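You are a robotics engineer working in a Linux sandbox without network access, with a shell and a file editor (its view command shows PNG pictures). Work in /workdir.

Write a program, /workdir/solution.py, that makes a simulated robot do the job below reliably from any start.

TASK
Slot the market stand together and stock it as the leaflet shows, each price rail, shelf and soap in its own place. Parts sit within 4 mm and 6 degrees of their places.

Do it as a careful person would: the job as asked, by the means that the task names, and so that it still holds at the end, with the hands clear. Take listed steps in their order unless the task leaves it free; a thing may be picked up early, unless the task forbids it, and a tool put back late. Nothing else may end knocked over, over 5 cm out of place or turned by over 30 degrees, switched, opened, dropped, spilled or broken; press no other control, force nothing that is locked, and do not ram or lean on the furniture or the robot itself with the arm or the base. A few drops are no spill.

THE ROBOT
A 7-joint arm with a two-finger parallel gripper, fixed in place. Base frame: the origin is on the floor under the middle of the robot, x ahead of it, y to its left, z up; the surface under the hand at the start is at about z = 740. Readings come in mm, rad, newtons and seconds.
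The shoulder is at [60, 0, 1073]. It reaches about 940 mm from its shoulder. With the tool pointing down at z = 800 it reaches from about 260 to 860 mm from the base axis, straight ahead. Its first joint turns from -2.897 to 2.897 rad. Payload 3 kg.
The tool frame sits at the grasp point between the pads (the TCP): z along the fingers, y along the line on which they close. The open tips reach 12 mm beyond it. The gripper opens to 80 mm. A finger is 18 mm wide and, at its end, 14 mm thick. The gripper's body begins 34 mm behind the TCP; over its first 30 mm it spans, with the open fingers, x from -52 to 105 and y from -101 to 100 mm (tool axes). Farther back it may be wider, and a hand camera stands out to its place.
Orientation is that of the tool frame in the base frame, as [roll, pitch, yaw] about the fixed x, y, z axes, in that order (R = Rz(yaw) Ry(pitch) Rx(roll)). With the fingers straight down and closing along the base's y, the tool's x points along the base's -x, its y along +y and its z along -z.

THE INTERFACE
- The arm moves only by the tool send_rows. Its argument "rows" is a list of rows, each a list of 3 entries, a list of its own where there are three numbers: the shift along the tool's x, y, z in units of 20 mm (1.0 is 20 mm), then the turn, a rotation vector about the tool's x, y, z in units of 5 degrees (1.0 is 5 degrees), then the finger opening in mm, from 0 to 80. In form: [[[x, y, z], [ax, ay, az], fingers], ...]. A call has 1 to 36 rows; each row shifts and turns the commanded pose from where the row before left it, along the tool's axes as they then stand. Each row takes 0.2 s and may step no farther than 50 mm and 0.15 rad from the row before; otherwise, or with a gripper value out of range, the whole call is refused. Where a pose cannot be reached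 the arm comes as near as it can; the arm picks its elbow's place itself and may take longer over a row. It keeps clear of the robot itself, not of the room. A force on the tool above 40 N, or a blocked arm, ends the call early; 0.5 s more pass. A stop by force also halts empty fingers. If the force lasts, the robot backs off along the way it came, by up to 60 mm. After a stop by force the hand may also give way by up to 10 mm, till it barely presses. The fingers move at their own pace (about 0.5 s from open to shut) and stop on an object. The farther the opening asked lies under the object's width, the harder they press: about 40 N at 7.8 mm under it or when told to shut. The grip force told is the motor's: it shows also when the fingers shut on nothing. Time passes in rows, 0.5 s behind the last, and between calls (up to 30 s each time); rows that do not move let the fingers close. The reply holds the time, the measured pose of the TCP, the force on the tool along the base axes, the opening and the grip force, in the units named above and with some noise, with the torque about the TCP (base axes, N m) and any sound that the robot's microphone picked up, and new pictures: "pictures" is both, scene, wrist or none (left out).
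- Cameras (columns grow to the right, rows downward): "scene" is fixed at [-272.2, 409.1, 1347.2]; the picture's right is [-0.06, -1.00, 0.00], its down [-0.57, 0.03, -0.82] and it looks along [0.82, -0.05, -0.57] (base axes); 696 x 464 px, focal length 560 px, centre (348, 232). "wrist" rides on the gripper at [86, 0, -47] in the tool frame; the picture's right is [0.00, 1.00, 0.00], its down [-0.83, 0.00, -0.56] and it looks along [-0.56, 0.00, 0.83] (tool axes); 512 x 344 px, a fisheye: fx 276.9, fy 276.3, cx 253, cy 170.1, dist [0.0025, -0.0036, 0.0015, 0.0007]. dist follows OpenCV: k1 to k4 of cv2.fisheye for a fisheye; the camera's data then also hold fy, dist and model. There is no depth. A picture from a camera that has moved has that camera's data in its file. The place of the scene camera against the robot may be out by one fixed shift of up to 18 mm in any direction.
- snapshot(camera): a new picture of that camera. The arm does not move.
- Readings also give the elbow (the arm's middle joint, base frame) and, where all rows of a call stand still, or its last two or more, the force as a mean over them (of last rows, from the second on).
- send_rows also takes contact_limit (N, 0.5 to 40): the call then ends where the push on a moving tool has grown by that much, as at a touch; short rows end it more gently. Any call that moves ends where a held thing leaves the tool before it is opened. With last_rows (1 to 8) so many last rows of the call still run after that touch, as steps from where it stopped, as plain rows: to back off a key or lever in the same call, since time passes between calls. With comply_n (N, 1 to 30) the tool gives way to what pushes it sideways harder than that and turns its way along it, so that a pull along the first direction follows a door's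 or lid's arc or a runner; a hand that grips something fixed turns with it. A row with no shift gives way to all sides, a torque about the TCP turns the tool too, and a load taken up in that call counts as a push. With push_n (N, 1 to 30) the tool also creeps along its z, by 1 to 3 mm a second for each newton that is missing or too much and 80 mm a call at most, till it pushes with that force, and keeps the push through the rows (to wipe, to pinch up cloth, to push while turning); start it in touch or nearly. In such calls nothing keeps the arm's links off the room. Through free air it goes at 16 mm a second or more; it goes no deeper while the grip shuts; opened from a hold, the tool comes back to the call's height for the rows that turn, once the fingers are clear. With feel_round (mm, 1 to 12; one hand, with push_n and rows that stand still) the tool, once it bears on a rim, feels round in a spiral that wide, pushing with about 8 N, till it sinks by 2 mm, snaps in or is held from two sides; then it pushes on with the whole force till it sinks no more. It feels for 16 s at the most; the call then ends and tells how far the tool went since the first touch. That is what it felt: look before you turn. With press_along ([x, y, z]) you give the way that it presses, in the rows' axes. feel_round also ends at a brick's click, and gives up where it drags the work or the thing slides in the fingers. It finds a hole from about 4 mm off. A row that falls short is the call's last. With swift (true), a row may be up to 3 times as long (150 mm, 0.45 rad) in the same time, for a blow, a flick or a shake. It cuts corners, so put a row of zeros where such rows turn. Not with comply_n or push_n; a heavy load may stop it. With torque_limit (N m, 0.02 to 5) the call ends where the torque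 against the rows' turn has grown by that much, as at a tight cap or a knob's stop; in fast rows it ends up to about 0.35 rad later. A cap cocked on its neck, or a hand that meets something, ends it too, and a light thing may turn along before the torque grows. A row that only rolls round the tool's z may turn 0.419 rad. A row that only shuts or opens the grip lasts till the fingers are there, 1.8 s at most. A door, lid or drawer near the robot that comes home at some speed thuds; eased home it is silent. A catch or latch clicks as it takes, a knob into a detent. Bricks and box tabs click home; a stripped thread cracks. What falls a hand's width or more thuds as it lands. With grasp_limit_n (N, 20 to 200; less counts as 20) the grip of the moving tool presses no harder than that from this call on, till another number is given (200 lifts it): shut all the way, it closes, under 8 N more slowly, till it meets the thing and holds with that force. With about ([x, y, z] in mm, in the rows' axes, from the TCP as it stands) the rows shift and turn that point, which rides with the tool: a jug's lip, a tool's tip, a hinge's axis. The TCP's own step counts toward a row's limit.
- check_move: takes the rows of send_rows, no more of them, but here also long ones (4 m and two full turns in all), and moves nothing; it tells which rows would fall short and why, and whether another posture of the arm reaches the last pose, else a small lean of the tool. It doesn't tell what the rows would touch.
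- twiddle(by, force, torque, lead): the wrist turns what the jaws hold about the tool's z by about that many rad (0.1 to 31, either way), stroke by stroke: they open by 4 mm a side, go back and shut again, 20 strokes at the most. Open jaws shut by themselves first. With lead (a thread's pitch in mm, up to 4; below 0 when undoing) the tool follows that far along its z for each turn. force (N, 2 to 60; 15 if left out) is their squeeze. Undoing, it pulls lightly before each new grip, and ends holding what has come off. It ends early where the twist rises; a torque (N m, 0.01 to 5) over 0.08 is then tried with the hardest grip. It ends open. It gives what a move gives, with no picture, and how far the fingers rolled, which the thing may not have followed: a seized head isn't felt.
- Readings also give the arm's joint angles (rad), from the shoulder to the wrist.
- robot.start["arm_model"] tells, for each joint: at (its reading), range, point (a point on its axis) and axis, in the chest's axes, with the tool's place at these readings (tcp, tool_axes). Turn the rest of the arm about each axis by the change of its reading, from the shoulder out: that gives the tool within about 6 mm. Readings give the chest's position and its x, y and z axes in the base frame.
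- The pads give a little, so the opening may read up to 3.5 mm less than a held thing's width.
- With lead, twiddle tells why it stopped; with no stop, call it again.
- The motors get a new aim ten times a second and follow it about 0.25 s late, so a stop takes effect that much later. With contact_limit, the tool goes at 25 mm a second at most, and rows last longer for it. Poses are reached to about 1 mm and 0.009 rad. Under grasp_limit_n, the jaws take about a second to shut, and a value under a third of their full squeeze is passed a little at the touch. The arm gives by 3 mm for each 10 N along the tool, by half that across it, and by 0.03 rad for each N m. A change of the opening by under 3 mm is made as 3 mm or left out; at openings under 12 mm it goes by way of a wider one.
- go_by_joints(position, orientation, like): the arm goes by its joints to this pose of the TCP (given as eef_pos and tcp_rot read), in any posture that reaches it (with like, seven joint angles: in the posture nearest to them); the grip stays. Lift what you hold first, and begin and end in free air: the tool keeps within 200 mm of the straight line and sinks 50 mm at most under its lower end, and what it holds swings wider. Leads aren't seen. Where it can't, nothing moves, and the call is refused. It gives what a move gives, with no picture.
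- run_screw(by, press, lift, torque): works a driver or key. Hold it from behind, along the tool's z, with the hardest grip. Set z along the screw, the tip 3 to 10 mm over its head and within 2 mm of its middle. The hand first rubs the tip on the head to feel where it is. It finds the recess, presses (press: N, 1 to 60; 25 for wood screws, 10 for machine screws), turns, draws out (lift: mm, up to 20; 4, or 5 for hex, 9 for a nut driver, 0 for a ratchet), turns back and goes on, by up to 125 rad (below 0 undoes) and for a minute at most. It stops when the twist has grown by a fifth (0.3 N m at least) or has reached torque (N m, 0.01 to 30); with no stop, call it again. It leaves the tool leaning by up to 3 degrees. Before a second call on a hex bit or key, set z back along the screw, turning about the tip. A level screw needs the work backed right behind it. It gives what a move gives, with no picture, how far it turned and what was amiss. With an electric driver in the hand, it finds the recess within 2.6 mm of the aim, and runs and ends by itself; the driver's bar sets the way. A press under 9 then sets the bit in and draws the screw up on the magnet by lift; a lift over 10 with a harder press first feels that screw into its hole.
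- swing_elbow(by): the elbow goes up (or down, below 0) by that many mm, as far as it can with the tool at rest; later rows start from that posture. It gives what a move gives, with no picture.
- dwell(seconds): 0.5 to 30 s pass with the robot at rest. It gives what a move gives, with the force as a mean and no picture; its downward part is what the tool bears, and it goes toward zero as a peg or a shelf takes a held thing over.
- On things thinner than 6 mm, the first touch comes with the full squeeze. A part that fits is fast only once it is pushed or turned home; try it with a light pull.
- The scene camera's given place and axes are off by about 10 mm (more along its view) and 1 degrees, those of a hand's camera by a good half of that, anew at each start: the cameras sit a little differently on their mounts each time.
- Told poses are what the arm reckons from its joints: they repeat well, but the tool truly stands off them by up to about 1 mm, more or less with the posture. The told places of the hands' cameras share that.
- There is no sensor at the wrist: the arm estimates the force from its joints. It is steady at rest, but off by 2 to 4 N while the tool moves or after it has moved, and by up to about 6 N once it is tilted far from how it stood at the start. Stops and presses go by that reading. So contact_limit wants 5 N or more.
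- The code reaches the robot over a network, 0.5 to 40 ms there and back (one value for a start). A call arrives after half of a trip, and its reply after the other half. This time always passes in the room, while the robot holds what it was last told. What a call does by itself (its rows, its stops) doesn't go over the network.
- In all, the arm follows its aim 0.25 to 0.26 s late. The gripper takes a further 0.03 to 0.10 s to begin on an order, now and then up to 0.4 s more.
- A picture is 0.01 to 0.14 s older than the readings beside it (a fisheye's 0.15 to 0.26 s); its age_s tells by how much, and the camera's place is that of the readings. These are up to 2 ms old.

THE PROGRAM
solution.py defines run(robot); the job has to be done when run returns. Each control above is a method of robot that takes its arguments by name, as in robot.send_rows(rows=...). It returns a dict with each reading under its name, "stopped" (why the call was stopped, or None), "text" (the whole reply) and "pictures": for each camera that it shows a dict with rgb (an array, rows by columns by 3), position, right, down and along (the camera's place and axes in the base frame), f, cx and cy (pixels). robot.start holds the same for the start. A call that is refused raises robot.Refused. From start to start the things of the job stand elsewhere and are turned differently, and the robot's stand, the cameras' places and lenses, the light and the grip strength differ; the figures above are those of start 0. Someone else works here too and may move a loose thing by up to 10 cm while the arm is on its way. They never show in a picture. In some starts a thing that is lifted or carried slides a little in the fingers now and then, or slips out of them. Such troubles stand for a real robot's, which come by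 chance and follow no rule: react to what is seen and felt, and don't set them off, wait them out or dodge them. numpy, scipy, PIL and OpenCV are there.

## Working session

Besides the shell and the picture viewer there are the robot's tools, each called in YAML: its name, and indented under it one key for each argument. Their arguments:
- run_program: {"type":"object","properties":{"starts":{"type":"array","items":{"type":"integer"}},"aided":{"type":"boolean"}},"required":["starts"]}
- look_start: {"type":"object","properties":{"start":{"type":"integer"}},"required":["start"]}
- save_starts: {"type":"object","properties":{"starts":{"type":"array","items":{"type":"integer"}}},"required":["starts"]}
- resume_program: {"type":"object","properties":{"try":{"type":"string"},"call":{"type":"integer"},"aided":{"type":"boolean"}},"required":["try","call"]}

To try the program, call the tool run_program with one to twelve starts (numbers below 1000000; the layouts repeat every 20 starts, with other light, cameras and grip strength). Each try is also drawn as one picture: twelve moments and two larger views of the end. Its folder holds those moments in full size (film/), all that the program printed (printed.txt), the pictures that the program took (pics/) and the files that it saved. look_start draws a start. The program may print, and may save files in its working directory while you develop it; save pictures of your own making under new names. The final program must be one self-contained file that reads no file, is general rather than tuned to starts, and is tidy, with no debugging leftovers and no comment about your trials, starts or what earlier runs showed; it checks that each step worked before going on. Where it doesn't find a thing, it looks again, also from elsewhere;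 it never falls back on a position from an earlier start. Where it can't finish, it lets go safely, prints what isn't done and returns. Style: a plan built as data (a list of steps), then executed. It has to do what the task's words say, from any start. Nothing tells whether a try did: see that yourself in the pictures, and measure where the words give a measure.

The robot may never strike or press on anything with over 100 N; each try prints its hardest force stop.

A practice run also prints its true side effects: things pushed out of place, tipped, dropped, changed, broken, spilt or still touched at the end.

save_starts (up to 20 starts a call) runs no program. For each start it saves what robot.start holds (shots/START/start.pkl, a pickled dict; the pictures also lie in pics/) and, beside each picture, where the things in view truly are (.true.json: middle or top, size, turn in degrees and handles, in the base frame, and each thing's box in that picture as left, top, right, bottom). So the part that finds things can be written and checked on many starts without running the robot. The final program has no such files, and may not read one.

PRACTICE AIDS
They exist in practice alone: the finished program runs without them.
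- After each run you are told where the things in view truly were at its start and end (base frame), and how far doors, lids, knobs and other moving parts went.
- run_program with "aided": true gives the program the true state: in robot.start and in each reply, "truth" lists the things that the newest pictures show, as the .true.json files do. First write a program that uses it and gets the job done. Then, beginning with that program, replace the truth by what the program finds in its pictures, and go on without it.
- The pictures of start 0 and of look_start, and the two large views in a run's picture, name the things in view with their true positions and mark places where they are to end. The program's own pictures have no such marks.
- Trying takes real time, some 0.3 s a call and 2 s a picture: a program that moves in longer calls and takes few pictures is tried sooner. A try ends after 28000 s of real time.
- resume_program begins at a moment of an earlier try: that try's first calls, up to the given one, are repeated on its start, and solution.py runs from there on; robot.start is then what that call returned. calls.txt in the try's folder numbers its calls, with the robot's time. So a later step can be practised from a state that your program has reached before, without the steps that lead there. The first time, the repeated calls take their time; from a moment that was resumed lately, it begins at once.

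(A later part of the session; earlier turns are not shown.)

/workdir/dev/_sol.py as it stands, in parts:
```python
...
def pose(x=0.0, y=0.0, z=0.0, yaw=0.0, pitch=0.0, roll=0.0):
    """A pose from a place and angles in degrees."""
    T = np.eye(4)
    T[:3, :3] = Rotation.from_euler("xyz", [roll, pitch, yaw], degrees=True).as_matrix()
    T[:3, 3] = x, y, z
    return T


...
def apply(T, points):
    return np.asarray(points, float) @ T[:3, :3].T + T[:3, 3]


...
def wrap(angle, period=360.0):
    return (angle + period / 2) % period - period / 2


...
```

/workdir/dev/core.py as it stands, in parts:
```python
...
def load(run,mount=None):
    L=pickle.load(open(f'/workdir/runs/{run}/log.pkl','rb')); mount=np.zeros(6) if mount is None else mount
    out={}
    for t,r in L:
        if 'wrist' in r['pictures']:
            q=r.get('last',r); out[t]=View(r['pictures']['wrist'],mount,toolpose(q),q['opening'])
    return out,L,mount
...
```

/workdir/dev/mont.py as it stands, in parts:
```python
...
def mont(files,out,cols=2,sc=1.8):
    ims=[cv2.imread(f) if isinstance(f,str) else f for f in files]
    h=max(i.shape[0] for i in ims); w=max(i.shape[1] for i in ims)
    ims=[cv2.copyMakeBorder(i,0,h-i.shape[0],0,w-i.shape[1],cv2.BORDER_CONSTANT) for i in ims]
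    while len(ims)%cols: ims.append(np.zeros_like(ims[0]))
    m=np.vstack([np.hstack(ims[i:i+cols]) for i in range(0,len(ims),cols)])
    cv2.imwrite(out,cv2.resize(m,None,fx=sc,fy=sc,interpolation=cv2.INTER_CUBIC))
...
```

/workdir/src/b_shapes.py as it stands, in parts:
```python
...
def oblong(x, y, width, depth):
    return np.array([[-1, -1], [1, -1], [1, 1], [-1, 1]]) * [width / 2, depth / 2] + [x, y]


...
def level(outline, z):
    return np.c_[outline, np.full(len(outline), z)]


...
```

```bash
cd /workdir && cat src/c_camera.py dev/core.py dev/explib.py dev/e4.py dev/mont.py
```

```text
# ---------------------------------------------------------------- pictures and edge fitting


class View:
    """One picture.  `mount` is shared by a camera's pictures and holds its calibration."""

    def __init__(self, picture, mount=None, tool=None, opening=80.0):
        self.rgb = np.asarray(picture["rgb"])
        self.smooth = cv2.GaussianBlur(self.rgb.astype(np.float32), (0, 0), 0.7)
        u, _, vt = np.linalg.svd(np.array([picture["right"], picture["down"], picture["along"]]).T)
        self.told = np.eye(4)
        self.told[:3, :3], self.told[:3, 3] = u @ vt, picture["position"]
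        self.focal = np.array([picture["f"], picture.get("fy", picture["f"])])
        self.centre = np.array([picture["cx"], picture["cy"]])
        self.dist = picture["dist"] if picture.get("model") == "fisheye" else None
        self.mount = np.zeros(6) if mount is None else mount
        self.tool, self.opening = tool, opening
        self.classes = None

    @property
    def T(self):
        return self.told @ twist(self.mount)

    def project(self, points):
        local = apply(inv(self.T), points)
        if self.dist is None:
            return local[..., :2] / np.maximum(local[..., 2:], 1e-3) * self.focal + self.centre
        r = np.hypot(local[..., 0], local[..., 1]) + 1e-9
        angle = np.arctan2(r, local[..., 2])
        bent = angle * np.polyval([*self.dist[::-1], 1.0], angle ** 2)
        return local[..., :2] * (bent / r)[..., None] * self.focal + self.centre

    def rays(self, pixels):
        flat = (np.asarray(pixels, float) - self.centre) / self.focal
        if self.dist is not None:
            bent = np.linalg.norm(flat, axis=-1, keepdims=True) + 1e-9
            angle = bent / np.polyval([*self.dist[::-1], 1.0], bent ** 2)
            flat = flat / bent * np.tan(angle)
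        return unit(np.concatenate([flat, np.ones_like(flat[..., :1])], -1)) @ self.T[:3, :3].T

    def on_level(self, pixels, z):
        """Where the pixels' rays meet the height z; far away where they don't."""
        rays, eye = self.rays(pixels), self.T[:3, 3]
        return eye + rays * ((z - eye[2]) / np.minimum(rays[..., 2:], -1e-3))

    def inside(self, pixels, margin=3):
        size = np.array(self.rgb.shape[1::-1])
        return ((pixels >= margin) & (pixels <= size - 1 - margin)).all(-1)

    def colours(self, pixels):
        return np.stack([map_coordinates(self.smooth[..., c], [pixels[..., 1], pixels[..., 0]],
                                         order=1, mode="nearest") for c in range(3)], -1)

    def hidden(self, points, shape, T, grow):
        """Which points lie behind a shape whose boxes are grown by `grow`."""
        eye, local = apply(inv(T), self.T[:3, 3]), apply(inv(T), points)
        low, high = shape.boxes[:, 0] - grow, shape.boxes[:, 1] + grow
        apart = ((eye < low) | (eye > high)).any(1)
        rate = 1 / (local - eye + 1e-9)[:, None]
        t0, t1 = (low[apart] - eye) * rate, (high[apart] - eye) * rate
        enter, leave = np.minimum(t0, t1).max(-1), np.maximum(t0, t1).min(-1)
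        return ((enter < leave) & (enter < 1) & (leave > 0)).any(1)

    def hand_mask(self, grow):
        """True in the pixels that the gripper may cover."""
        mask = np.zeros(self.rgb.shape[:2], np.uint8)
        if self.tool is not None:
            hand = hand_shape(self.opening)
            for low, high in hand.boxes[np.abs(hand.boxes[:, :, 0]).max(1) < 25]:
                pixels = self.project(apply(self.tool, box_skin(low - grow, high + grow)))
                corners = cv2.convexHull(pixels.astype(np.int32))
                if high[1] - low[1] < 100:
                    cv2.fillConvexPoly(mask, corners, 1)
            rim = apply(self.tool, lattice((22 + grow, -110, -34 + grow), (22 + grow, 110, -34 + grow), 10))
            rim = np.vstack([self.project(rim), [(900, 900), (-400, 900)]])
            cv2.fillPoly(mask, [rim.astype(np.int32)], 1)
        return mask > 0


def visible_edges(view, shape, T, others=(), slack=1.0, usable=None):
    """The edge rows that show clearly in a view, and how near each one's neighbour edge is."""
    edges = shape.edges if usable is None else shape.edges[usable(shape.edges)]
    world = edges @ T[:3, :3].T
    points = world[:, 0] + T[:3, 3]
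    sight = unit(view.T[:3, 3] - points)
    facing = np.einsum("nk,njk->nj", sight, world[:, 2:4]) > 0
    pixels = view.project(points)
    tangent = unit(view.project(points + 0.2 * world[:, 1]) - pixels)
    normal = tangent[:, ::-1] * [1, -1]
    widths = np.abs(np.einsum("njk,nk->nj", view.project(points[:, None] + world[:, 4:]) - pixels[:, None], normal))
    room = np.where(facing.all(1), widths.min(1), 99.0)
    keep = facing.any(1) & (room > 3.0) & view.inside(pixels, 5) & (abs((sight * world[:, 1]).sum(1)) < 0.97)
    index = np.flatnonzero(keep)
    column, row = np.round(pixels[index]).astype(int).T
    index = index[~view.hand_mask(slack)[row, column]]
    if not shape.round:
        index = index[~view.hidden(points[index], shape, T, -0.25)]
    for other in others:
        index = index[~view.hidden(points[index], other.shape, other.T, slack)]
    return edges[index], room[index]


def match_edges(view, edges, room, T, reach):
    """Look across each edge for the picture's nearest clear step in colour."""
    points = apply(T, edges[:, 0])
    pixels = view.project(points)
    normal = unit(view.project(points + 0.2 * edges[:, 1] @ T[:3, :3].T) - pixels)[:, ::-1] * [1, -1]
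    offsets = np.arange(-reach - 1, reach + 1.01, 0.5)
    profile = view.colours(pixels[:, None] + offsets[None, :, None] * normal[:, None])
    step = np.linalg.norm(profile[:, 2:] - profile[:, :-2], axis=-1)
    left, middle, right = step[:, :-2], step[:, 1:-1], step[:, 2:]
    offsets = offsets[2:-2]
    peaks = (middle >= left) & (middle > right) & (abs(offsets) < np.maximum(room[:, None] * 0.6, 2))
    merit = peaks * np.sqrt(middle) * np.exp(-0.5 * (offsets / (0.8 * reach)) ** 2)
    best = np.arange(len(points)), merit.argmax(1)
    left, middle, right = left[best], middle[best], right[best]
    offset = offsets[best[1]] + 0.25 * (left - right) / np.minimum(left - 2 * middle + right, -1e-6)
    floor = 2.0 + 0.015 * profile.mean((1, 2))
    weight = np.clip(middle / floor - 1, 0, 3) / 3 * peaks[best]
    return pixels + np.clip(offset, -reach, reach)[:, None] * normal, normal, weight


def solve(residuals, x, sigma, weight, scale):
    """A few robust Gauss-Newton steps on x, which is drawn toward zero by the prior sigma."""
    steps = np.minimum(sigma, np.tile([0.1] * 3 + [1e-3] * 3, len(x) // 6))
    r = residuals(x)
    J = np.stack([(residuals(x + h * e) - r) / h for h, e in zip(steps, np.eye(len(x)))], 1)
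    dx = np.zeros(len(x))
    for spread in (2 * scale, scale, scale, scale, scale):
        w = weight / (1 + ((r + J @ dx) / spread) ** 2) ** 2 / max(1.0, scale) ** 2
        information = J.T @ (J * w[:, None]) + np.diag(1 / sigma ** 2)
        dx = -np.linalg.solve(information, J.T @ (w * r) + x / sigma ** 2)
    return x + dx, r + J @ dx, np.linalg.inv(information)


@dataclass
class Fit:
    T: np.ndarray
    share: float          # of the edge points expected in view, those that were found
    count: int
    spread: np.ndarray    # standard deviations of the pose, in the thing's frame

    @property
    def good(self):
        return self.share > 0.45 and self.count > 25


def spread_of(x, y, z, roll, pitch, yaw):
    return np.r_[x, y, z, np.radians([roll, pitch, yaw])]


def fit_edges(views, shape, T, sigma, others=(), reaches=(6, 4, 3, 2, 2), usable=None, about=None, slack=1.0):
    """Refine the pose T, whose errors about the point `about` are as large as sigma."""
    pivot = pose(*(shape.middle * [1, 1, 0] if about is None else about))
    x, found = np.zeros(6), Fit(T, 0.0, 0, sigma)

    def placed(x):
        return T @ pivot @ twist(x) @ inv(pivot)

    for turn, reach in enumerate(reaches):
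        if turn < 3:
            shown = [visible_edges(v, shape, placed(x), others, slack, usable) for v in views]
        matches = [(v, e[:, 0], *match_edges(v, e, room, placed(x), reach))
                   for v, (e, room) in zip(views, shown) if len(e)]
        if not matches:
            break
        weight = np.concatenate([m[-1] for m in matches])

        def residuals(x):
            return np.concatenate([((v.project(apply(placed(x), p)) - seen) * n).sum(1)
                                   for v, p, seen, n, _ in matches])

        x, r, covariance = solve(residuals, x, sigma, weight, reach / 2)
        hits = (abs(r) < 1.0) & (weight > 0)
        found = Fit(placed(x), float(hits.mean()), int(hits.sum()), np.sqrt(np.diag(covariance)))
    return found


def calibrate(views, base_in_view, table):
    """The camera's mount and the base's pose, from the base as each view alone shows it."""
    shape, mount, T = SHAPES["base"], views[0].mount, base_in_view[0]
    T = pose(T[0, 3], T[1, 3], table, yaw_of(T))
    sigma = np.r_[spread_of(12, 12, 12, 1.5, 1.5, 1.5), spread_of(60, 60, 2, 0.05, 0.05, 5)]
    x = np.r_[mount, np.zeros(6)]
    for reach in (3, 2, 2):
        matches = []
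        for view, seen_at in zip(views, base_in_view):
            edges, room = visible_edges(view, shape, seen_at, slack=12.0)
            matches.append((view, edges[:, 0], *match_edges(view, edges, room, seen_at, reach)))

        def residuals(x):
            mount[:] = x[:6]
            return np.concatenate([((v.project(apply(T @ twist(x[6:]), p)) - seen) * n).sum(1)
                                   for v, p, seen, n, _ in matches])

        weight = np.concatenate([m[-1] for m in matches])
        for scale in (30, 8, 2, 1) if reach == 3 else (1,):
            x = solve(residuals, x, sigma, weight, scale)[0]
        r = residuals(x)
        base_in_view = [T @ twist(x[6:])] * len(views)
    return base_in_view[0], float(np.mean((abs(r) < 1.0) & (weight > 0)))


import glob,sys,pickle,os
src=''.join(open(f).read() for f in sorted(glob.glob('/workdir/src/*.py')))
open('/workdir/dev/_sol.py','w').write(src)
sys.path.insert(0,'/workdir/dev')
from _sol import *
import _sol
from mont import mont
np.set_printoptions(precision=2,suppress=True,linewidth=170)
def toolpose(r):
    T=np.eye(4); T[:3,:3]=Rotation.from_euler('xyz',r['tcp_rot']).as_matrix(); T[:3,3]=r['eef_pos']; return T
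def load(run,mount=None):
    L=pickle.load(open(f'/workdir/runs/{run}/log.pkl','rb')); mount=np.zeros(6) if mount is None else mount
    out={}
    for t,r in L:
        if 'wrist' in r['pictures']:
            q=r.get('last',r); out[t]=View(r['pictures']['wrist'],mount,toolpose(q),q['opening'])
    return out,L,mount
def overlay(v,items,sc=2,gam=0.75,crop=None,mask=False):
    im=(255*(v.rgb/255.)**gam).astype(np.uint8)[...,::-1].copy()
    if mask: im[v.hand_mask(0.0)]//=2
    im=cv2.resize(im,None,fx=sc,fy=sc,interpolation=cv2.INTER_CUBIC)
    for shape,T,others in items:
        e,room=visible_edges(v,shape,T,others)
        if not len(e): continue
        uv=v.project(apply(T,e[:,0])); q,n,w=match_edges(v,e,room,T,2)
        for u,qq,ww in zip(uv,q,w):
            ok=ww>0 and np.linalg.norm(u-qq)<1
            cv2.circle(im,(int((u[0]+.5)*sc),int((u[1]+.5)*sc)),1,(0,255,0) if ok else (0,0,255),-1)
    if crop: im=im[crop[1]*sc:crop[3]*sc,crop[0]*sc:crop[2]*sc]
    return im
def desc(T): return np.r_[T[:3,3],Rotation.from_matrix(T[:3,:3]).as_euler('xyz',degrees=True)]
import numpy as np, pickle, time
from scipy.spatial.transform import Rotation as Rot
def rpy(a): return Rot.from_euler('xyz',a).as_matrix()
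def Rz(d): return Rot.from_euler('z',d,degrees=True).as_matrix()
def Ry(d): return Rot.from_euler('y',d,degrees=True).as_matrix()
def Rx(d): return Rot.from_euler('x',d,degrees=True).as_matrix()
DOWN=np.diag([-1.,1,-1])
CAMP=np.array([86.,0,-47])
CAMA=np.array([-0.5622,0,0.827])
class Arm:
    def __init__(s,robot):
        s.r=robot; s.last=robot.start; s.p=np.array(robot.start['eef_pos'],float); s.R=rpy(robot.start['tcp_rot']); s.g=80; s.log=[]
    def rows(s,p,R,step=45,ang=0.14,g=None):
        rv=Rot.from_matrix(s.R.T@R).as_rotvec()
        n=max(1,int(np.ceil(max(np.linalg.norm(p-s.p)/step,np.linalg.norm(rv)/ang))))
        out=[];pp,RR=s.p,s.R
        for i in range(1,n+1):
            p2=s.p+(p-s.p)*i/n; R2=s.R@Rot.from_rotvec(rv*i/n).as_matrix()
            out.append([list(map(float,RR.T@(p2-pp)/20)),list(map(float,Rot.from_matrix(RR.T@R2).as_rotvec(degrees=True)/5)),float(s.g if g is None else g)])
            pp,RR=p2,R2
        return out
    def go(s,p,R,step=45,ang=0.14,g=None,still=0,quiet=False,**kw):
        p=np.array(p,float)
        if g is not None: s.g=g
        rows=s.rows(p,R,step,ang)+[[[0,0,0],[0,0,0],float(s.g)]]*still
        while rows:
            r=s.r.send_rows(rows=rows[:36],pictures='none',**kw); rows=rows[36:]
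            if r['stopped']: break
        s.last=r
        pm=np.array(r['eef_pos']);Rm=rpy(r['tcp_rot'])
        if not quiet: print('go',p.round(1),'err',(pm-p).round(2),Rot.from_matrix(Rm@R.T).as_rotvec(degrees=True).round(2),r['stopped'],'F',r['force'],'op',r['opening'],r['finger_force'],'t',r['time_s'])
        s.p,s.R=p,R
        if r['stopped'] or np.linalg.norm(pm-p)>3: print(r['stopped']); s.p,s.R=pm,Rm
        return r
    def snap(s,cam='wrist',tag=''):
        r=s.r.snapshot(camera=cam)
        r['last']={k:v for k,v in s.last.items() if k!='pictures'}; s.log.append((tag,r))
        return r
    def look(s,target,dist,az,el,tag=''):
        "camera looks at target from dist, heading az (deg), el below horizontal"
        R=Rz(az)@Ry(el-55.8)@DOWN
        c=np.array(target,float)-dist*(R@CAMA)
        s.go(c-R@CAMP,R,still=3,quiet=True)
        return s.snap(tag=tag)
    def save(s,name='log.pkl'):
        pickle.dump(s.log,open(name,'wb'))
def run(robot):
    a=Arm(robot)
    a.log.append(('start',robot.start))
    pic=robot.start['pictures']['scene']; im=pic['rgb'].astype(float)
    v,u=np.nonzero((im[...,2]>im[...,0]*1.1)&(im[...,1]>im[...,0]*1.04))
    d=np.outer((u-pic['cx'])/pic['f'],pic['right'])+np.outer((v-pic['cy'])/pic['f'],pic['down'])+pic['along']
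    t=(740-pic['position'][2])/d[:,2]; X=(pic['position']+d*t[:,None])[:,:2]-[60,0]
    ok=(t>0)&(np.hypot(*X.T)<850)
    lo,hi=np.percentile(np.degrees(np.arctan2(X[ok,1],X[ok,0])),[1,99]); b=(lo+hi)/2
    print('bearing',lo,hi)
    a.go([a.p[0],a.p[1],1090],a.R,quiet=True)
    for i,db in enumerate((30,0,-30)):
        R=Rz(b+db)@Ry(70-55.8)@DOWN; c=np.array([60,0,1160])+Rz(b+db)@[470,0,0]
        a.go(c-R@CAMP,R,still=3,quiet=True); a.snap(tag='o%d'%i)
    B=[t for t in robot.start['truth'] if t['name']=='stand base'][0]['centre']; B=[B[0],B[1],760]
    b=np.degrees(np.arctan2(B[1],B[0]-60))
    for i,(daz,el,dist) in enumerate([(-75,66,300),(0,50,300),(0,72,290),(85,66,300)]):
        a.look(B,dist,b+daz,el,'c%d'%i)
    a.save()
import cv2,numpy as np,sys
def mont(files,out,cols=2,sc=1.8):
    ims=[cv2.imread(f) if isinstance(f,str) else f for f in files]
    h=max(i.shape[0] for i in ims); w=max(i.shape[1] for i in ims)
    ims=[cv2.copyMakeBorder(i,0,h-i.shape[0],0,w-i.shape[1],cv2.BORDER_CONSTANT) for i in ims]
    while len(ims)%cols: ims.append(np.zeros_like(ims[0]))
    m=np.vstack([np.hstack(ims[i:i+cols]) for i in range(0,len(ims),cols)])
    cv2.imwrite(out,cv2.resize(m,None,fx=sc,fy=sc,interpolation=cv2.INTER_CUBIC))
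if __name__=='__main__':
    mont(sys.argv[4:],sys.argv[1],int(sys.argv[2]),float(sys.argv[3]))
```

View /workdir/start0/pics/000_scene.png

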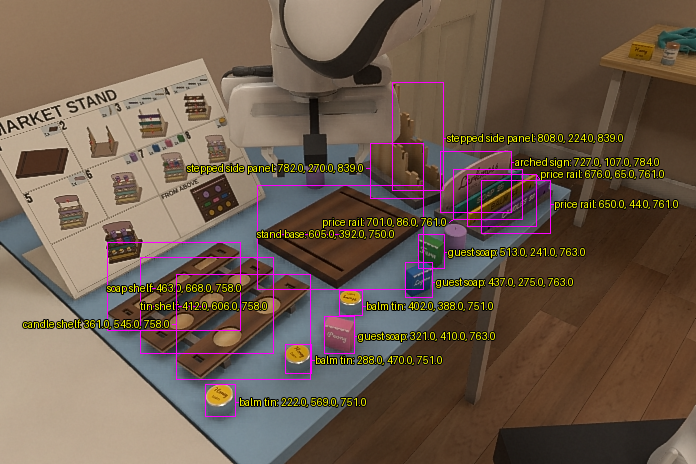

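```bash
cd /workdir/dev && cat > t6.py <<'E'
from core import *
ims=[]
for s in (1,10,16,18):
    V,L,m=load(f'006_start{s}')
    for t in ('o0','o1','o2'):
        ims.append(V[t].rgb[...,::-1])
mont(ims,'/workdir/v/ov.png',3,1.25)
import json
print(json.dumps(L[0][1]['truth'])[:2500])
E
python t6.py; ls /workdir/shots/0 /workdir/shots/0/pics; nproc
```

```text
[{"name": "stand base", "centre": [783.0, -132.0, 750.0], "size": [244.0, 200.0, 20.0], "yaw": 2.0, "tilt": 0, "foot_top_z": [740.0, 760.0]}, {"name": "stepped side panel", "centre": [799.0, -384.0, 839.0], "size": [6.0, 180.0, 191.0], "yaw": -118.0, "tilt": 0, "foot_top_z": [744.0, 935.0]}, {"name": "stepped side panel", "centre": [775.0, -430.0, 839.0], "size": [6.0, 180.0, 191.0], "yaw": -118.0, "tilt": 0, "foot_top_z": [744.0, 935.0]}, {"name": "price rail", "centre": [569.0, -447.0, 761.0], "size": [224.0, 6.0, 34.0], "yaw": -89.0, "tilt": 0, "foot_top_z": [744.0, 778.0]}, {"name": "price rail", "centre": [602.0, -447.0, 761.0], "size": [224.0, 6.0, 34.0], "yaw": -89.0, "tilt": 0, "foot_top_z": [744.0, 778.0]}, {"name": "price rail", "centre": [536.0, -447.0, 761.0], "size": [224.0, 6.0, 34.0], "yaw": -89.0, "tilt": 0, "foot_top_z": [744.0, 778.0]}, {"name": "arched sign", "centre": [635.0, -446.0, 784.0], "size": [224.0, 6.0, 80.0], "yaw": -89.0, "tilt": 0, "foot_top_z": [744.0, 824.0]}, {"name": "tin shelf", "centre": [800.0, 113.0, 758.0], "size": [230.0, 50.0, 9.0], "yaw": -92.0, "tilt": 0, "foot_top_z": [754.0, 763.0]}, {"name": "soap shelf", "centre": [880.0, 111.0, 758.0], "size": [230.0, 50.0, 9.0], "yaw": -92.0, "tilt": 0, "foot_top_z": [754.0, 763.0]}, {"name": "candle shelf", "centre": [720.0, 116.0, 758.0], "size": [230.0, 50.0, 9.0], "yaw": -92.0, "tilt": 0, "foot_top_z": [754.0, 763.0]}, {"name":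 "balm tin", "centre": [557.0, 161.0, 751.0], "size": [36.0, 36.0, 22.0], "yaw": -81.0, "tilt": 0, "foot_top_z": [740.0, 762.0]}, {"name": "guest soap", "centre": [550.0, -101.0, 763.0], "size": [40.0, 20.0, 46.0], "yaw": -113.0, "tilt": 0, "foot_top_z": [740.0, 786.0]}, {"name": "balm tin", "centre": [550.0, 14.0, 751.0], "size": [36.0, 36.0, 22.0], "yaw": -169.0, "tilt": 0, "foot_top_z": [740.0, 762.0]}, {"name": "guest soap", "centre": [611.0, -39.0, 763.0], "size": [40.0, 20.0, 46.0], "yaw": 60.0, "tilt": 0, "foot_top_z": [740.0, 786.0]}, {"name": "balm tin", "centre": [630.0, 75.0, 751.0], "size": [36.0, 36.0, 22.0], "yaw": -88.0, "tilt": 0, "foot_top_z": [740.0, 762.0]}, {"name": "guest soap", "centre": [629.0, 167.0, 763.0], "size": [40.0, 20.0, 46.0], "yaw": -123.0, "tilt": 0, "foot_top_z": [740.0, 786.0]}]
/workdir/shots/0:
pics
start.pkl

/workdir/shots/0/pics:
000_scene.json
000_scene.png
000_scene.true.json
000_wrist.json
000_wrist.png
000_wrist.true.json
2
```

View /workdir/v/ov.png

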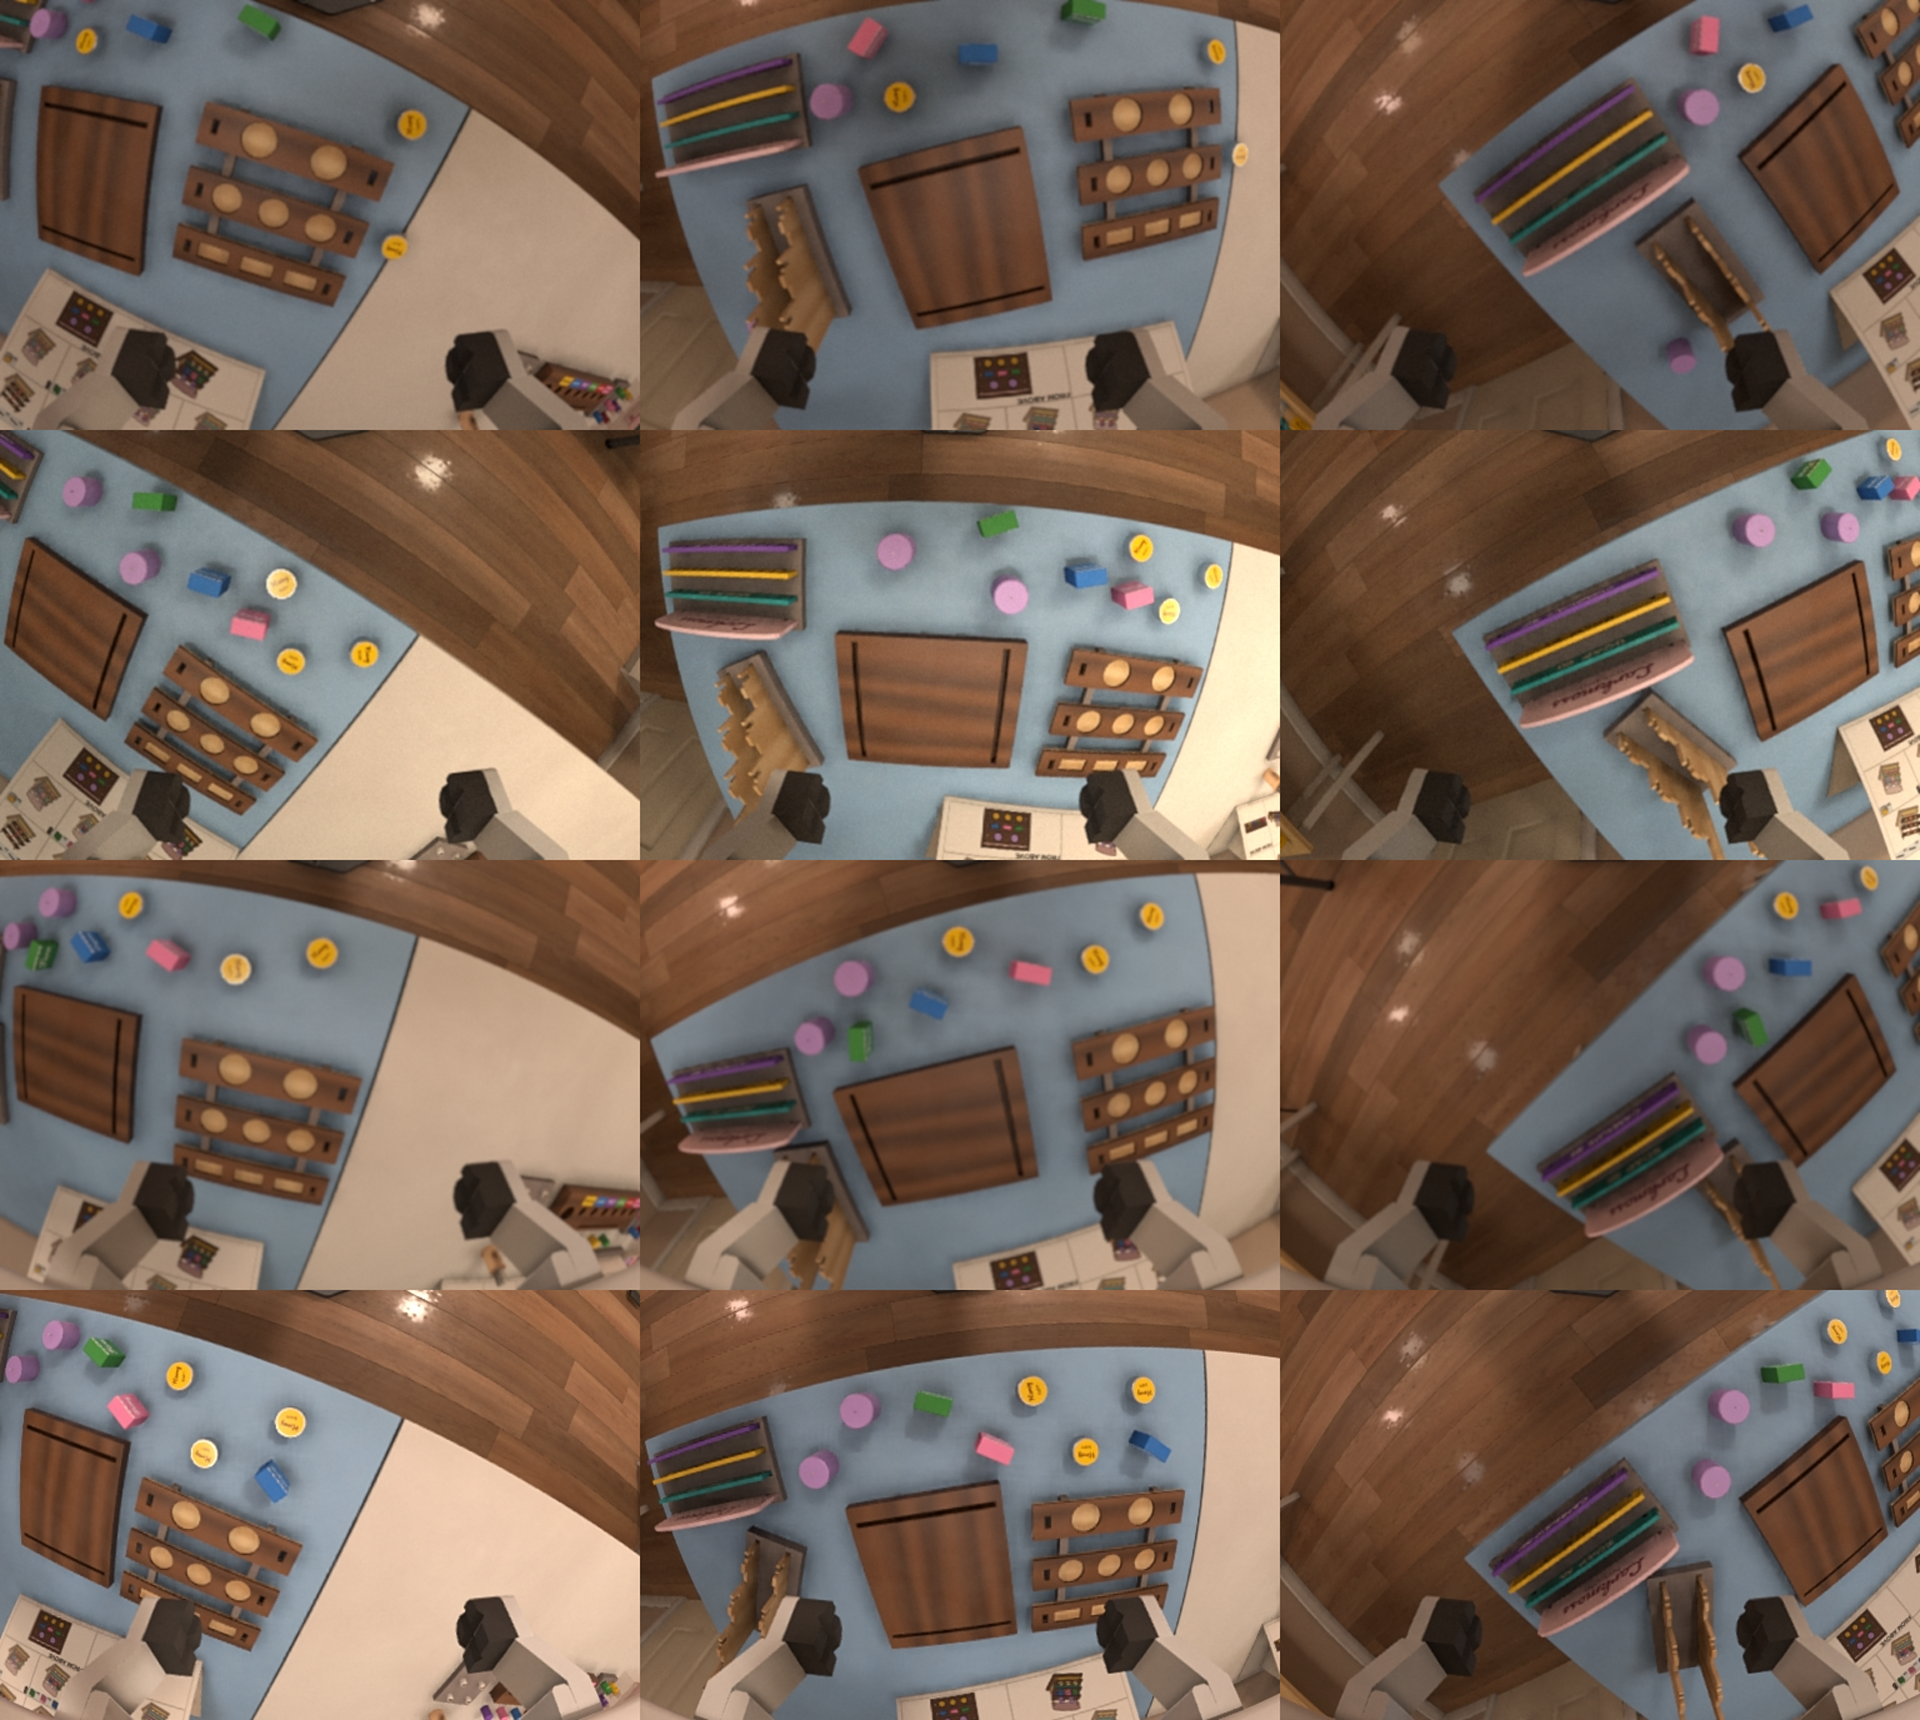

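```bash
cd /workdir/dev && cat > t7.py <<'E'
from core import *
import json
ims=[]
for s in range(20):
    tr={}
    for f in glob.glob(f'/workdir/shots/{s}/pics/*.true.json'):
        j=json.load(open(f))
        j=j if isinstance(j,list) else j.get('things',j)
        for t in j: tr[(t['name'],tuple(t['centre']))]=t
    B=[t for t in tr.values() if t['name']=='stand base'][0]
    b=np.arctan2(B['centre'][1],B['centre'][0]-60)
    im=np.full((330,480,3),255,np.uint8)
    def px(p):
        p=np.array(p,float)[...,:2]-[60,0]; c,sn=np.cos(b),np.sin(b)
        u=p[...,0]*c+p[...,1]*sn; v=-p[...,0]*sn+p[...,1]*c
        return np.stack([240-v*0.42,330-(u-230)*0.42],-1).round().astype(np.int32)
    for r,col in ((804,(0,0,255)),(860,(200,200,255)),(400,(220,220,220))):
        a=np.linspace(0,6.3,200); cv2.polylines(im,[px(np.c_[60+r*np.cos(a),r*np.sin(a)])],False,col,1)
    for t in tr.values():
        T=pose(*t['centre'],t['yaw']); o=apply(T,level(oblong(0,0,*t['size'][:2]),0))
        cv2.polylines(im,[px(o)],True,(0,0,0),1)
        if t['name']=='stand base':
            for x in (-96,96): cv2.polylines(im,[px(apply(T,[(x,-90,0),(x,90,0)]))],False,(255,0,0),2)
    cv2.putText(im,f"{s} b={np.degrees(b):.0f} r={np.hypot(B['centre'][1],B['centre'][0]-60):.0f} yaw={wrap(B['yaw']-np.degrees(b)+90,180):.0f}",(5,15),0,0.5,(0,0,0))
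    ims.append(im)
mont(ims,'/workdir/v/lay.png',4,1.0)
E
python t7.py
```

```text
(no output)
```

View /workdir/v/lay.png

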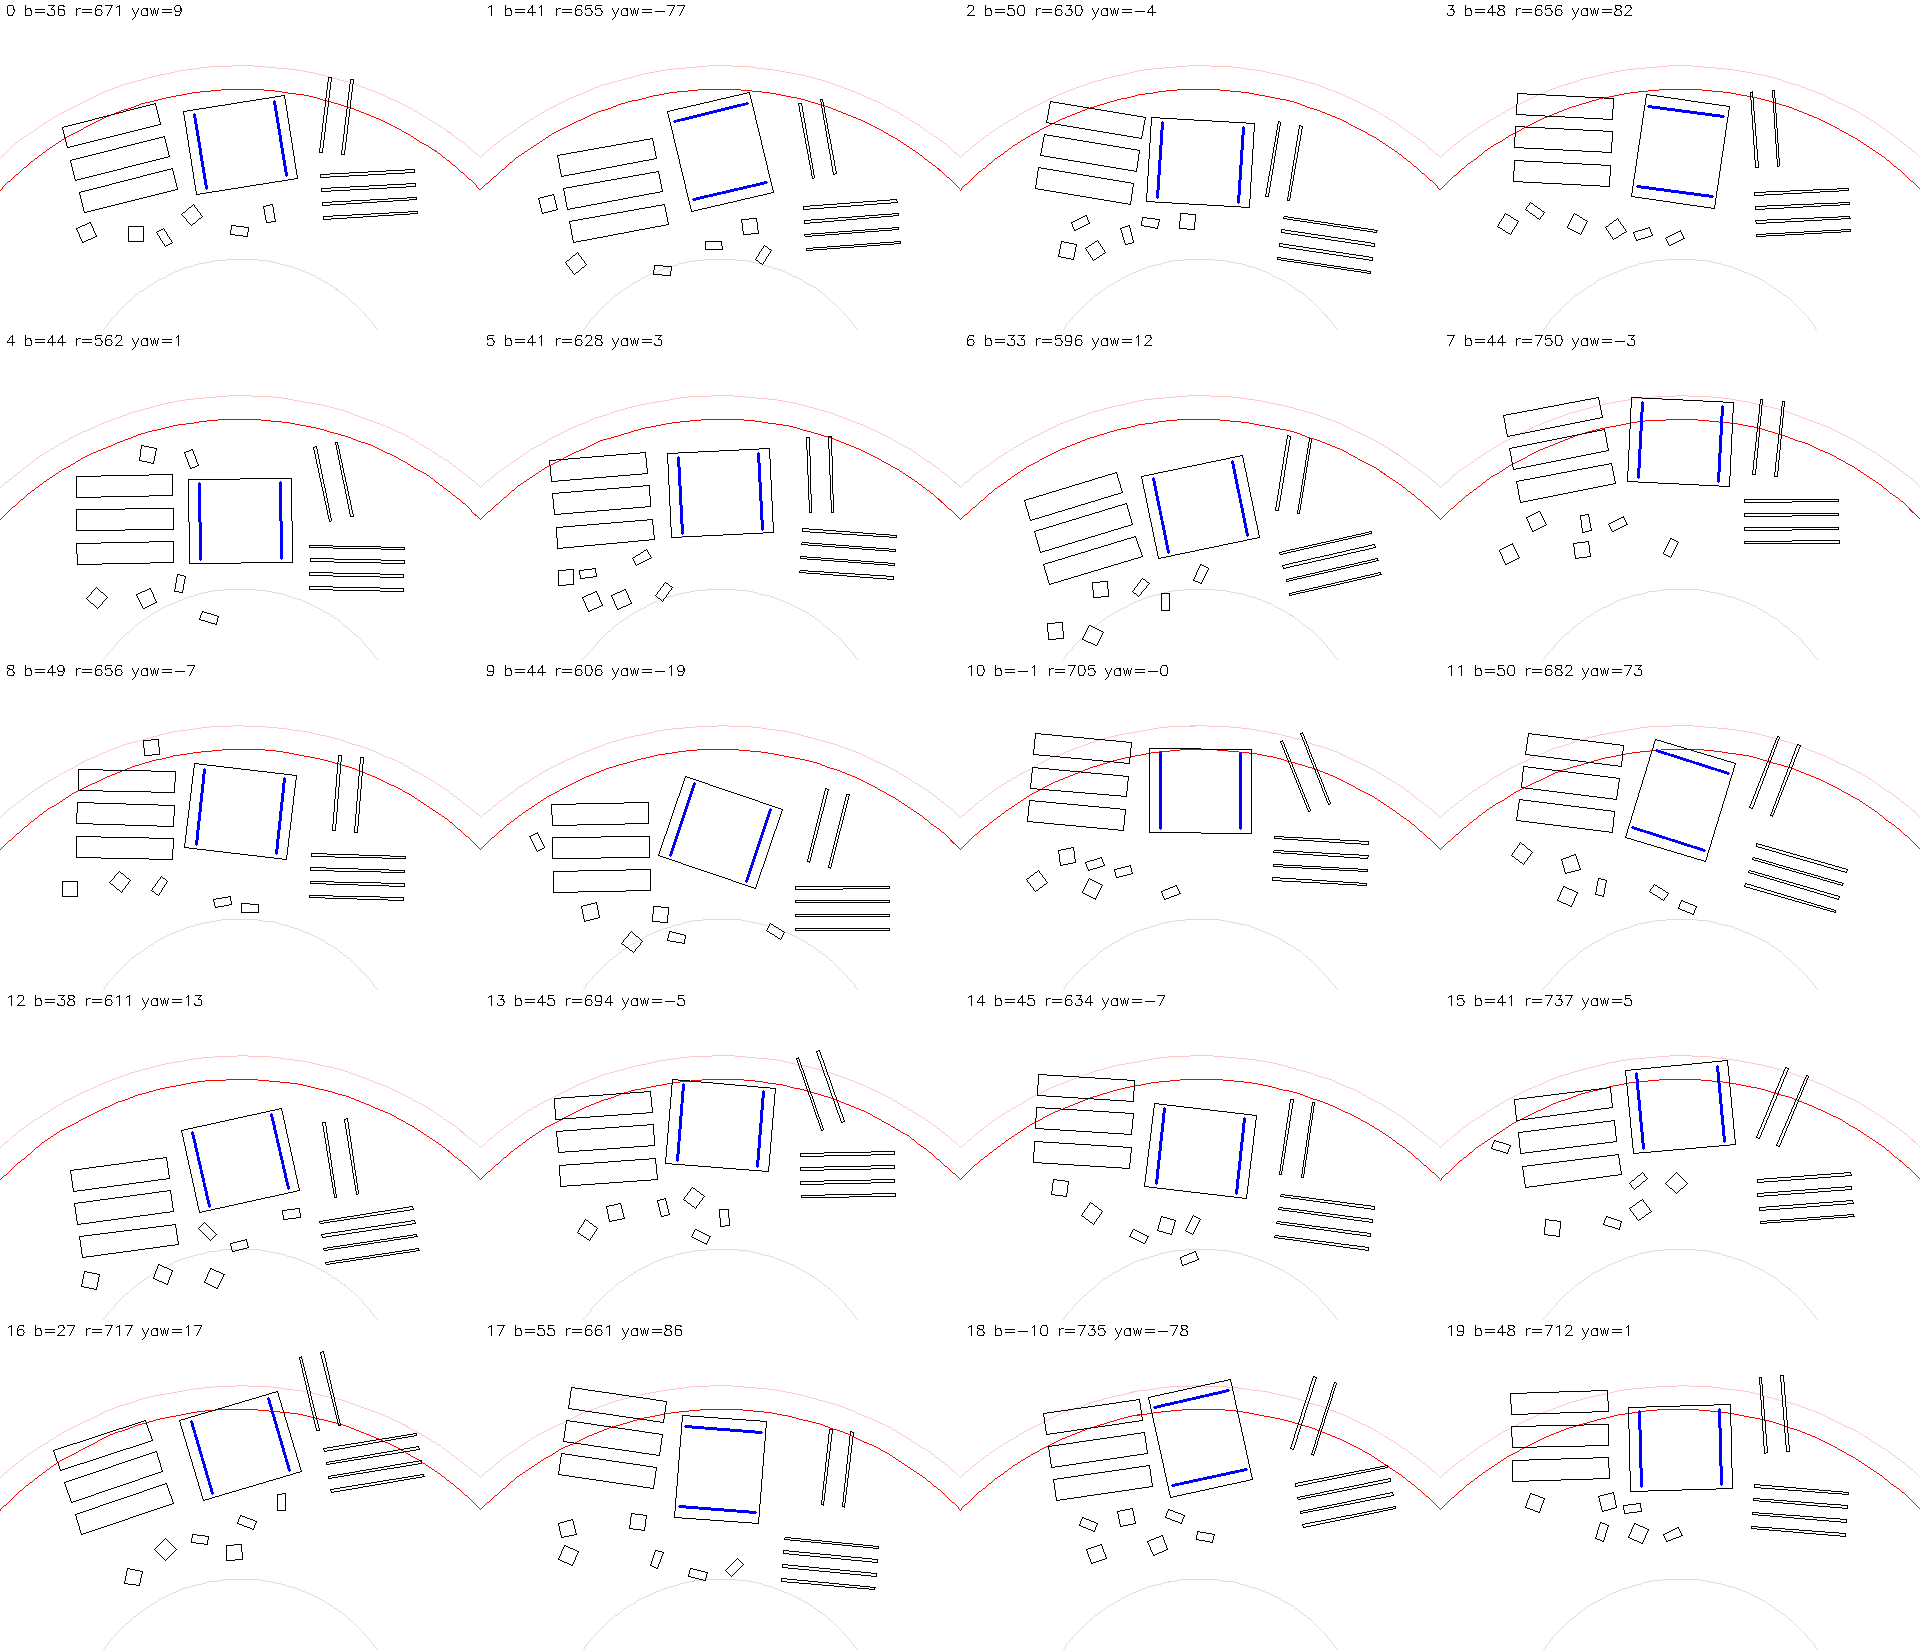

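```bash
cd /workdir/dev && cat > t8.py <<'E'
from core import *
ims=[]
for s in (1,3,4,9,10,11,13,16,17,18):
    V,L,m=load(f'006_start{s}')
    ims.append(V['c1'].rgb[::-1,::-1,::-1][:200])
mont(ims,'/workdir/v/lf.png',3,1.25)
st=pickle.load(open('/workdir/shots/0/start.pkl','rb'))
for j in st['arm_model']['joints'] if 'joints' in st['arm_model'] else st['arm_model'].items(): print(j)
print({k:v for k,v in st['arm_model'].items() if k!='joints'})
E
python t8.py
```

```text
('at', [0.96936, -0.01292, 0.0007, 2.2246, -0.00035, 0.92956, 0.9704])
('range', [[-2.86234, 2.86234], [-1.72788, 1.72788], [-2.86234, 2.86234], [0.10472, 3.03687], [-2.86234, 2.86234], [-0.57596, 3.12414], [-3.64774, 2.07694]])
('point', [[60.0, 0.0, 0.0], [60.0, 0.0, 0.0], [57.7, -3.4, 316.0], [104.3, 64.7, 317.0], [306.2, 359.3, 153.6], [306.2, 359.3, 153.6], [356.0, 431.9, 46.6]])
('axis', [[0.0, 0.0, 1.0], [-0.8245, 0.5658, 0.0], [-0.0073, -0.0107, 0.9999], [-0.8249, 0.5653, 0.0], [0.4532, 0.6612, -0.5978], [-0.825, 0.5652, -0.0002], [0.0004, 0.0002, -1.0]])
('slides', [False, False, False, False, False, False, False])
('tcp', [356.0, 431.9, -53.4])
('tool_axes', [[-1.0, 0.0003, -0.0004], [0.0003, 1.0, 0.0002], [0.0004, 0.0002, -1.0]])
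{'at': [0.96936, -0.01292, 0.0007, 2.2246, -0.00035, 0.92956, 0.9704], 'range': [[-2.86234, 2.86234], [-1.72788, 1.72788], [-2.86234, 2.86234], [0.10472, 3.03687], [-2.86234, 2.86234], [-0.57596, 3.12414], [-3.64774, 2.07694]], 'point': [[60.0, 0.0, 0.0], [60.0, 0.0, 0.0], [57.7, -3.4, 316.0], [104.3, 64.7, 317.0], [306.2, 359.3, 153.6], [306.2, 359.3, 153.6], [356.0, 431.9, 46.6]], 'axis': [[0.0, 0.0, 1.0], [-0.8245, 0.5658, 0.0], [-0.0073, -0.0107, 0.9999], [-0.8249, 0.5653, 0.0], [0.4532, 0.6612, -0.5978], [-0.825, 0.5652, -0.0002], [0.0004, 0.0002, -1.0]], 'slides': [False, False, False, False, False, False, False], 'tcp': [356.0, 431.9, -53.4], 'tool_axes': [[-1.0, 0.0003, -0.0004], [0.0003, 1.0, 0.0002], [0.0004, 0.0002, -1.0]]}
```

View /workdir/v/lf.png

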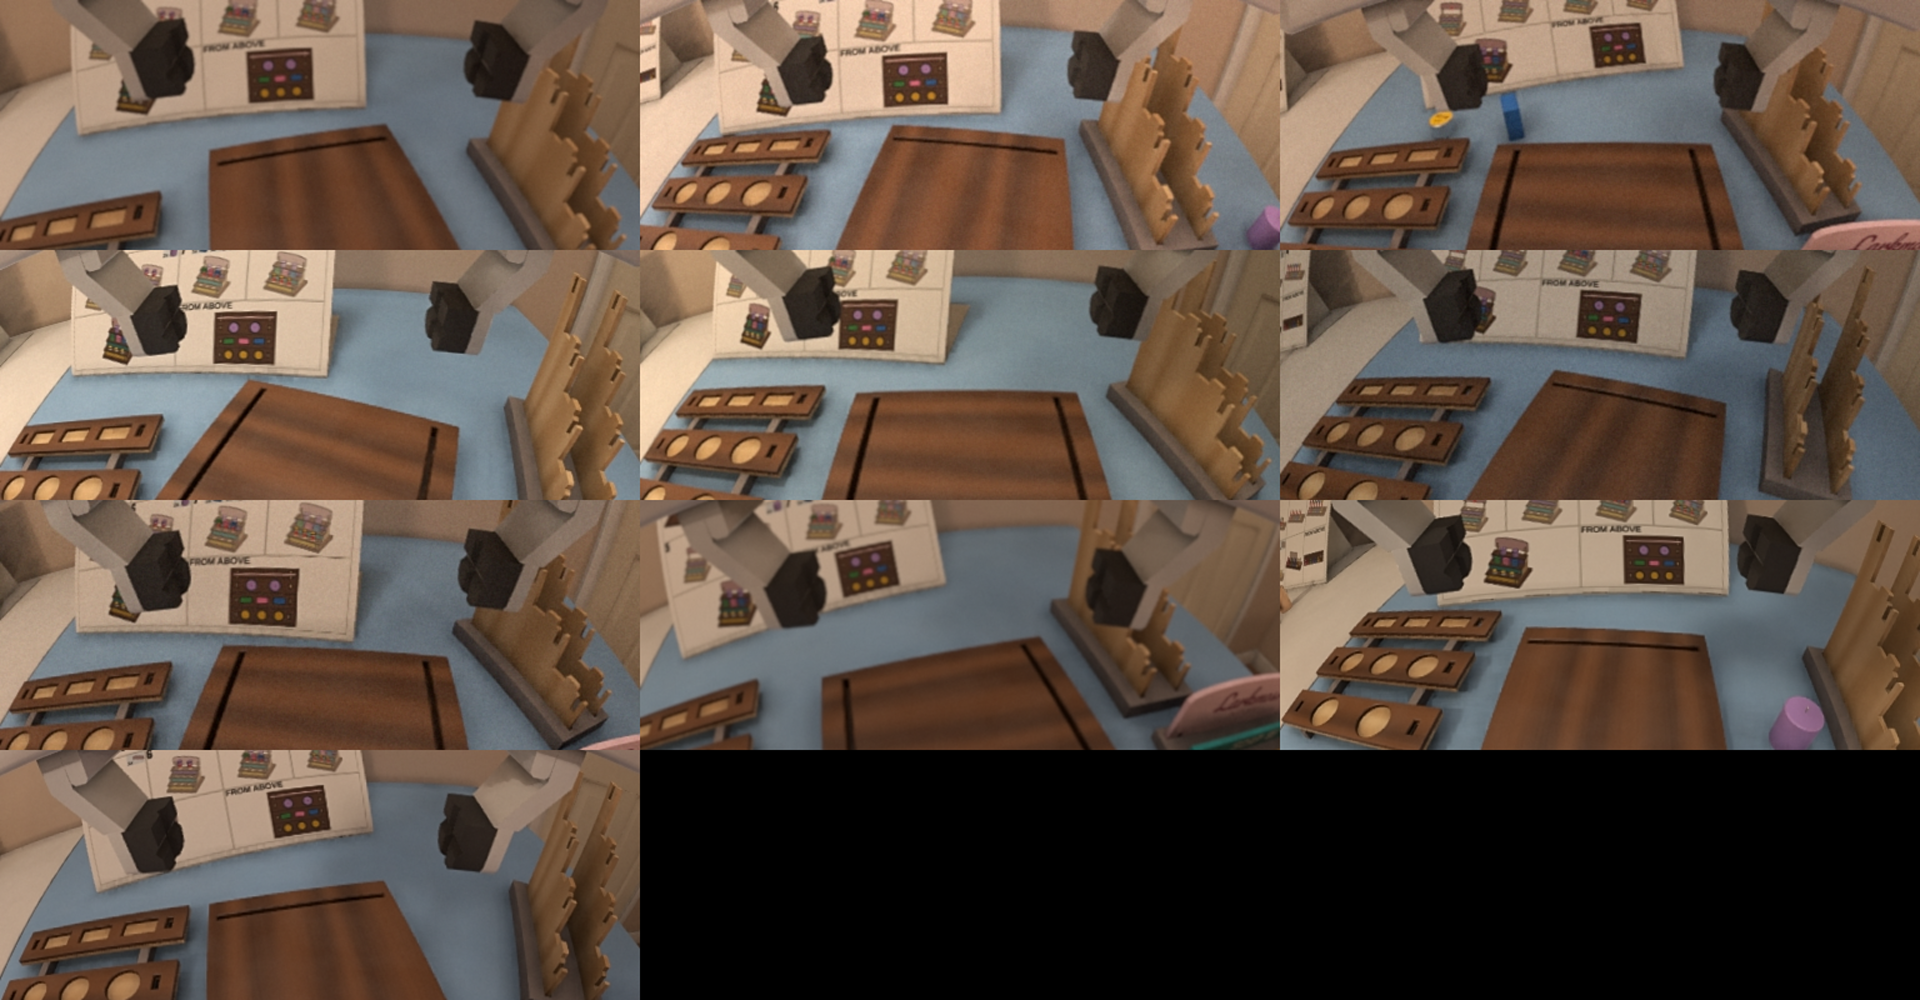

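```bash
cd /workdir/dev && cat > t9.py <<'E'
from core import *
ims=[]
for s in range(20):
    st=pickle.load(open(f'/workdir/shots/{s}/start.pkl','rb'))
    im=np.asarray(st['pictures']['scene']['rgb'])
    ims.append(im[30:290,0:400,::-1])
mont(ims,'/workdir/v/lf.png',4,1.2)
E
python t9.py
```

```text
(no output)
```

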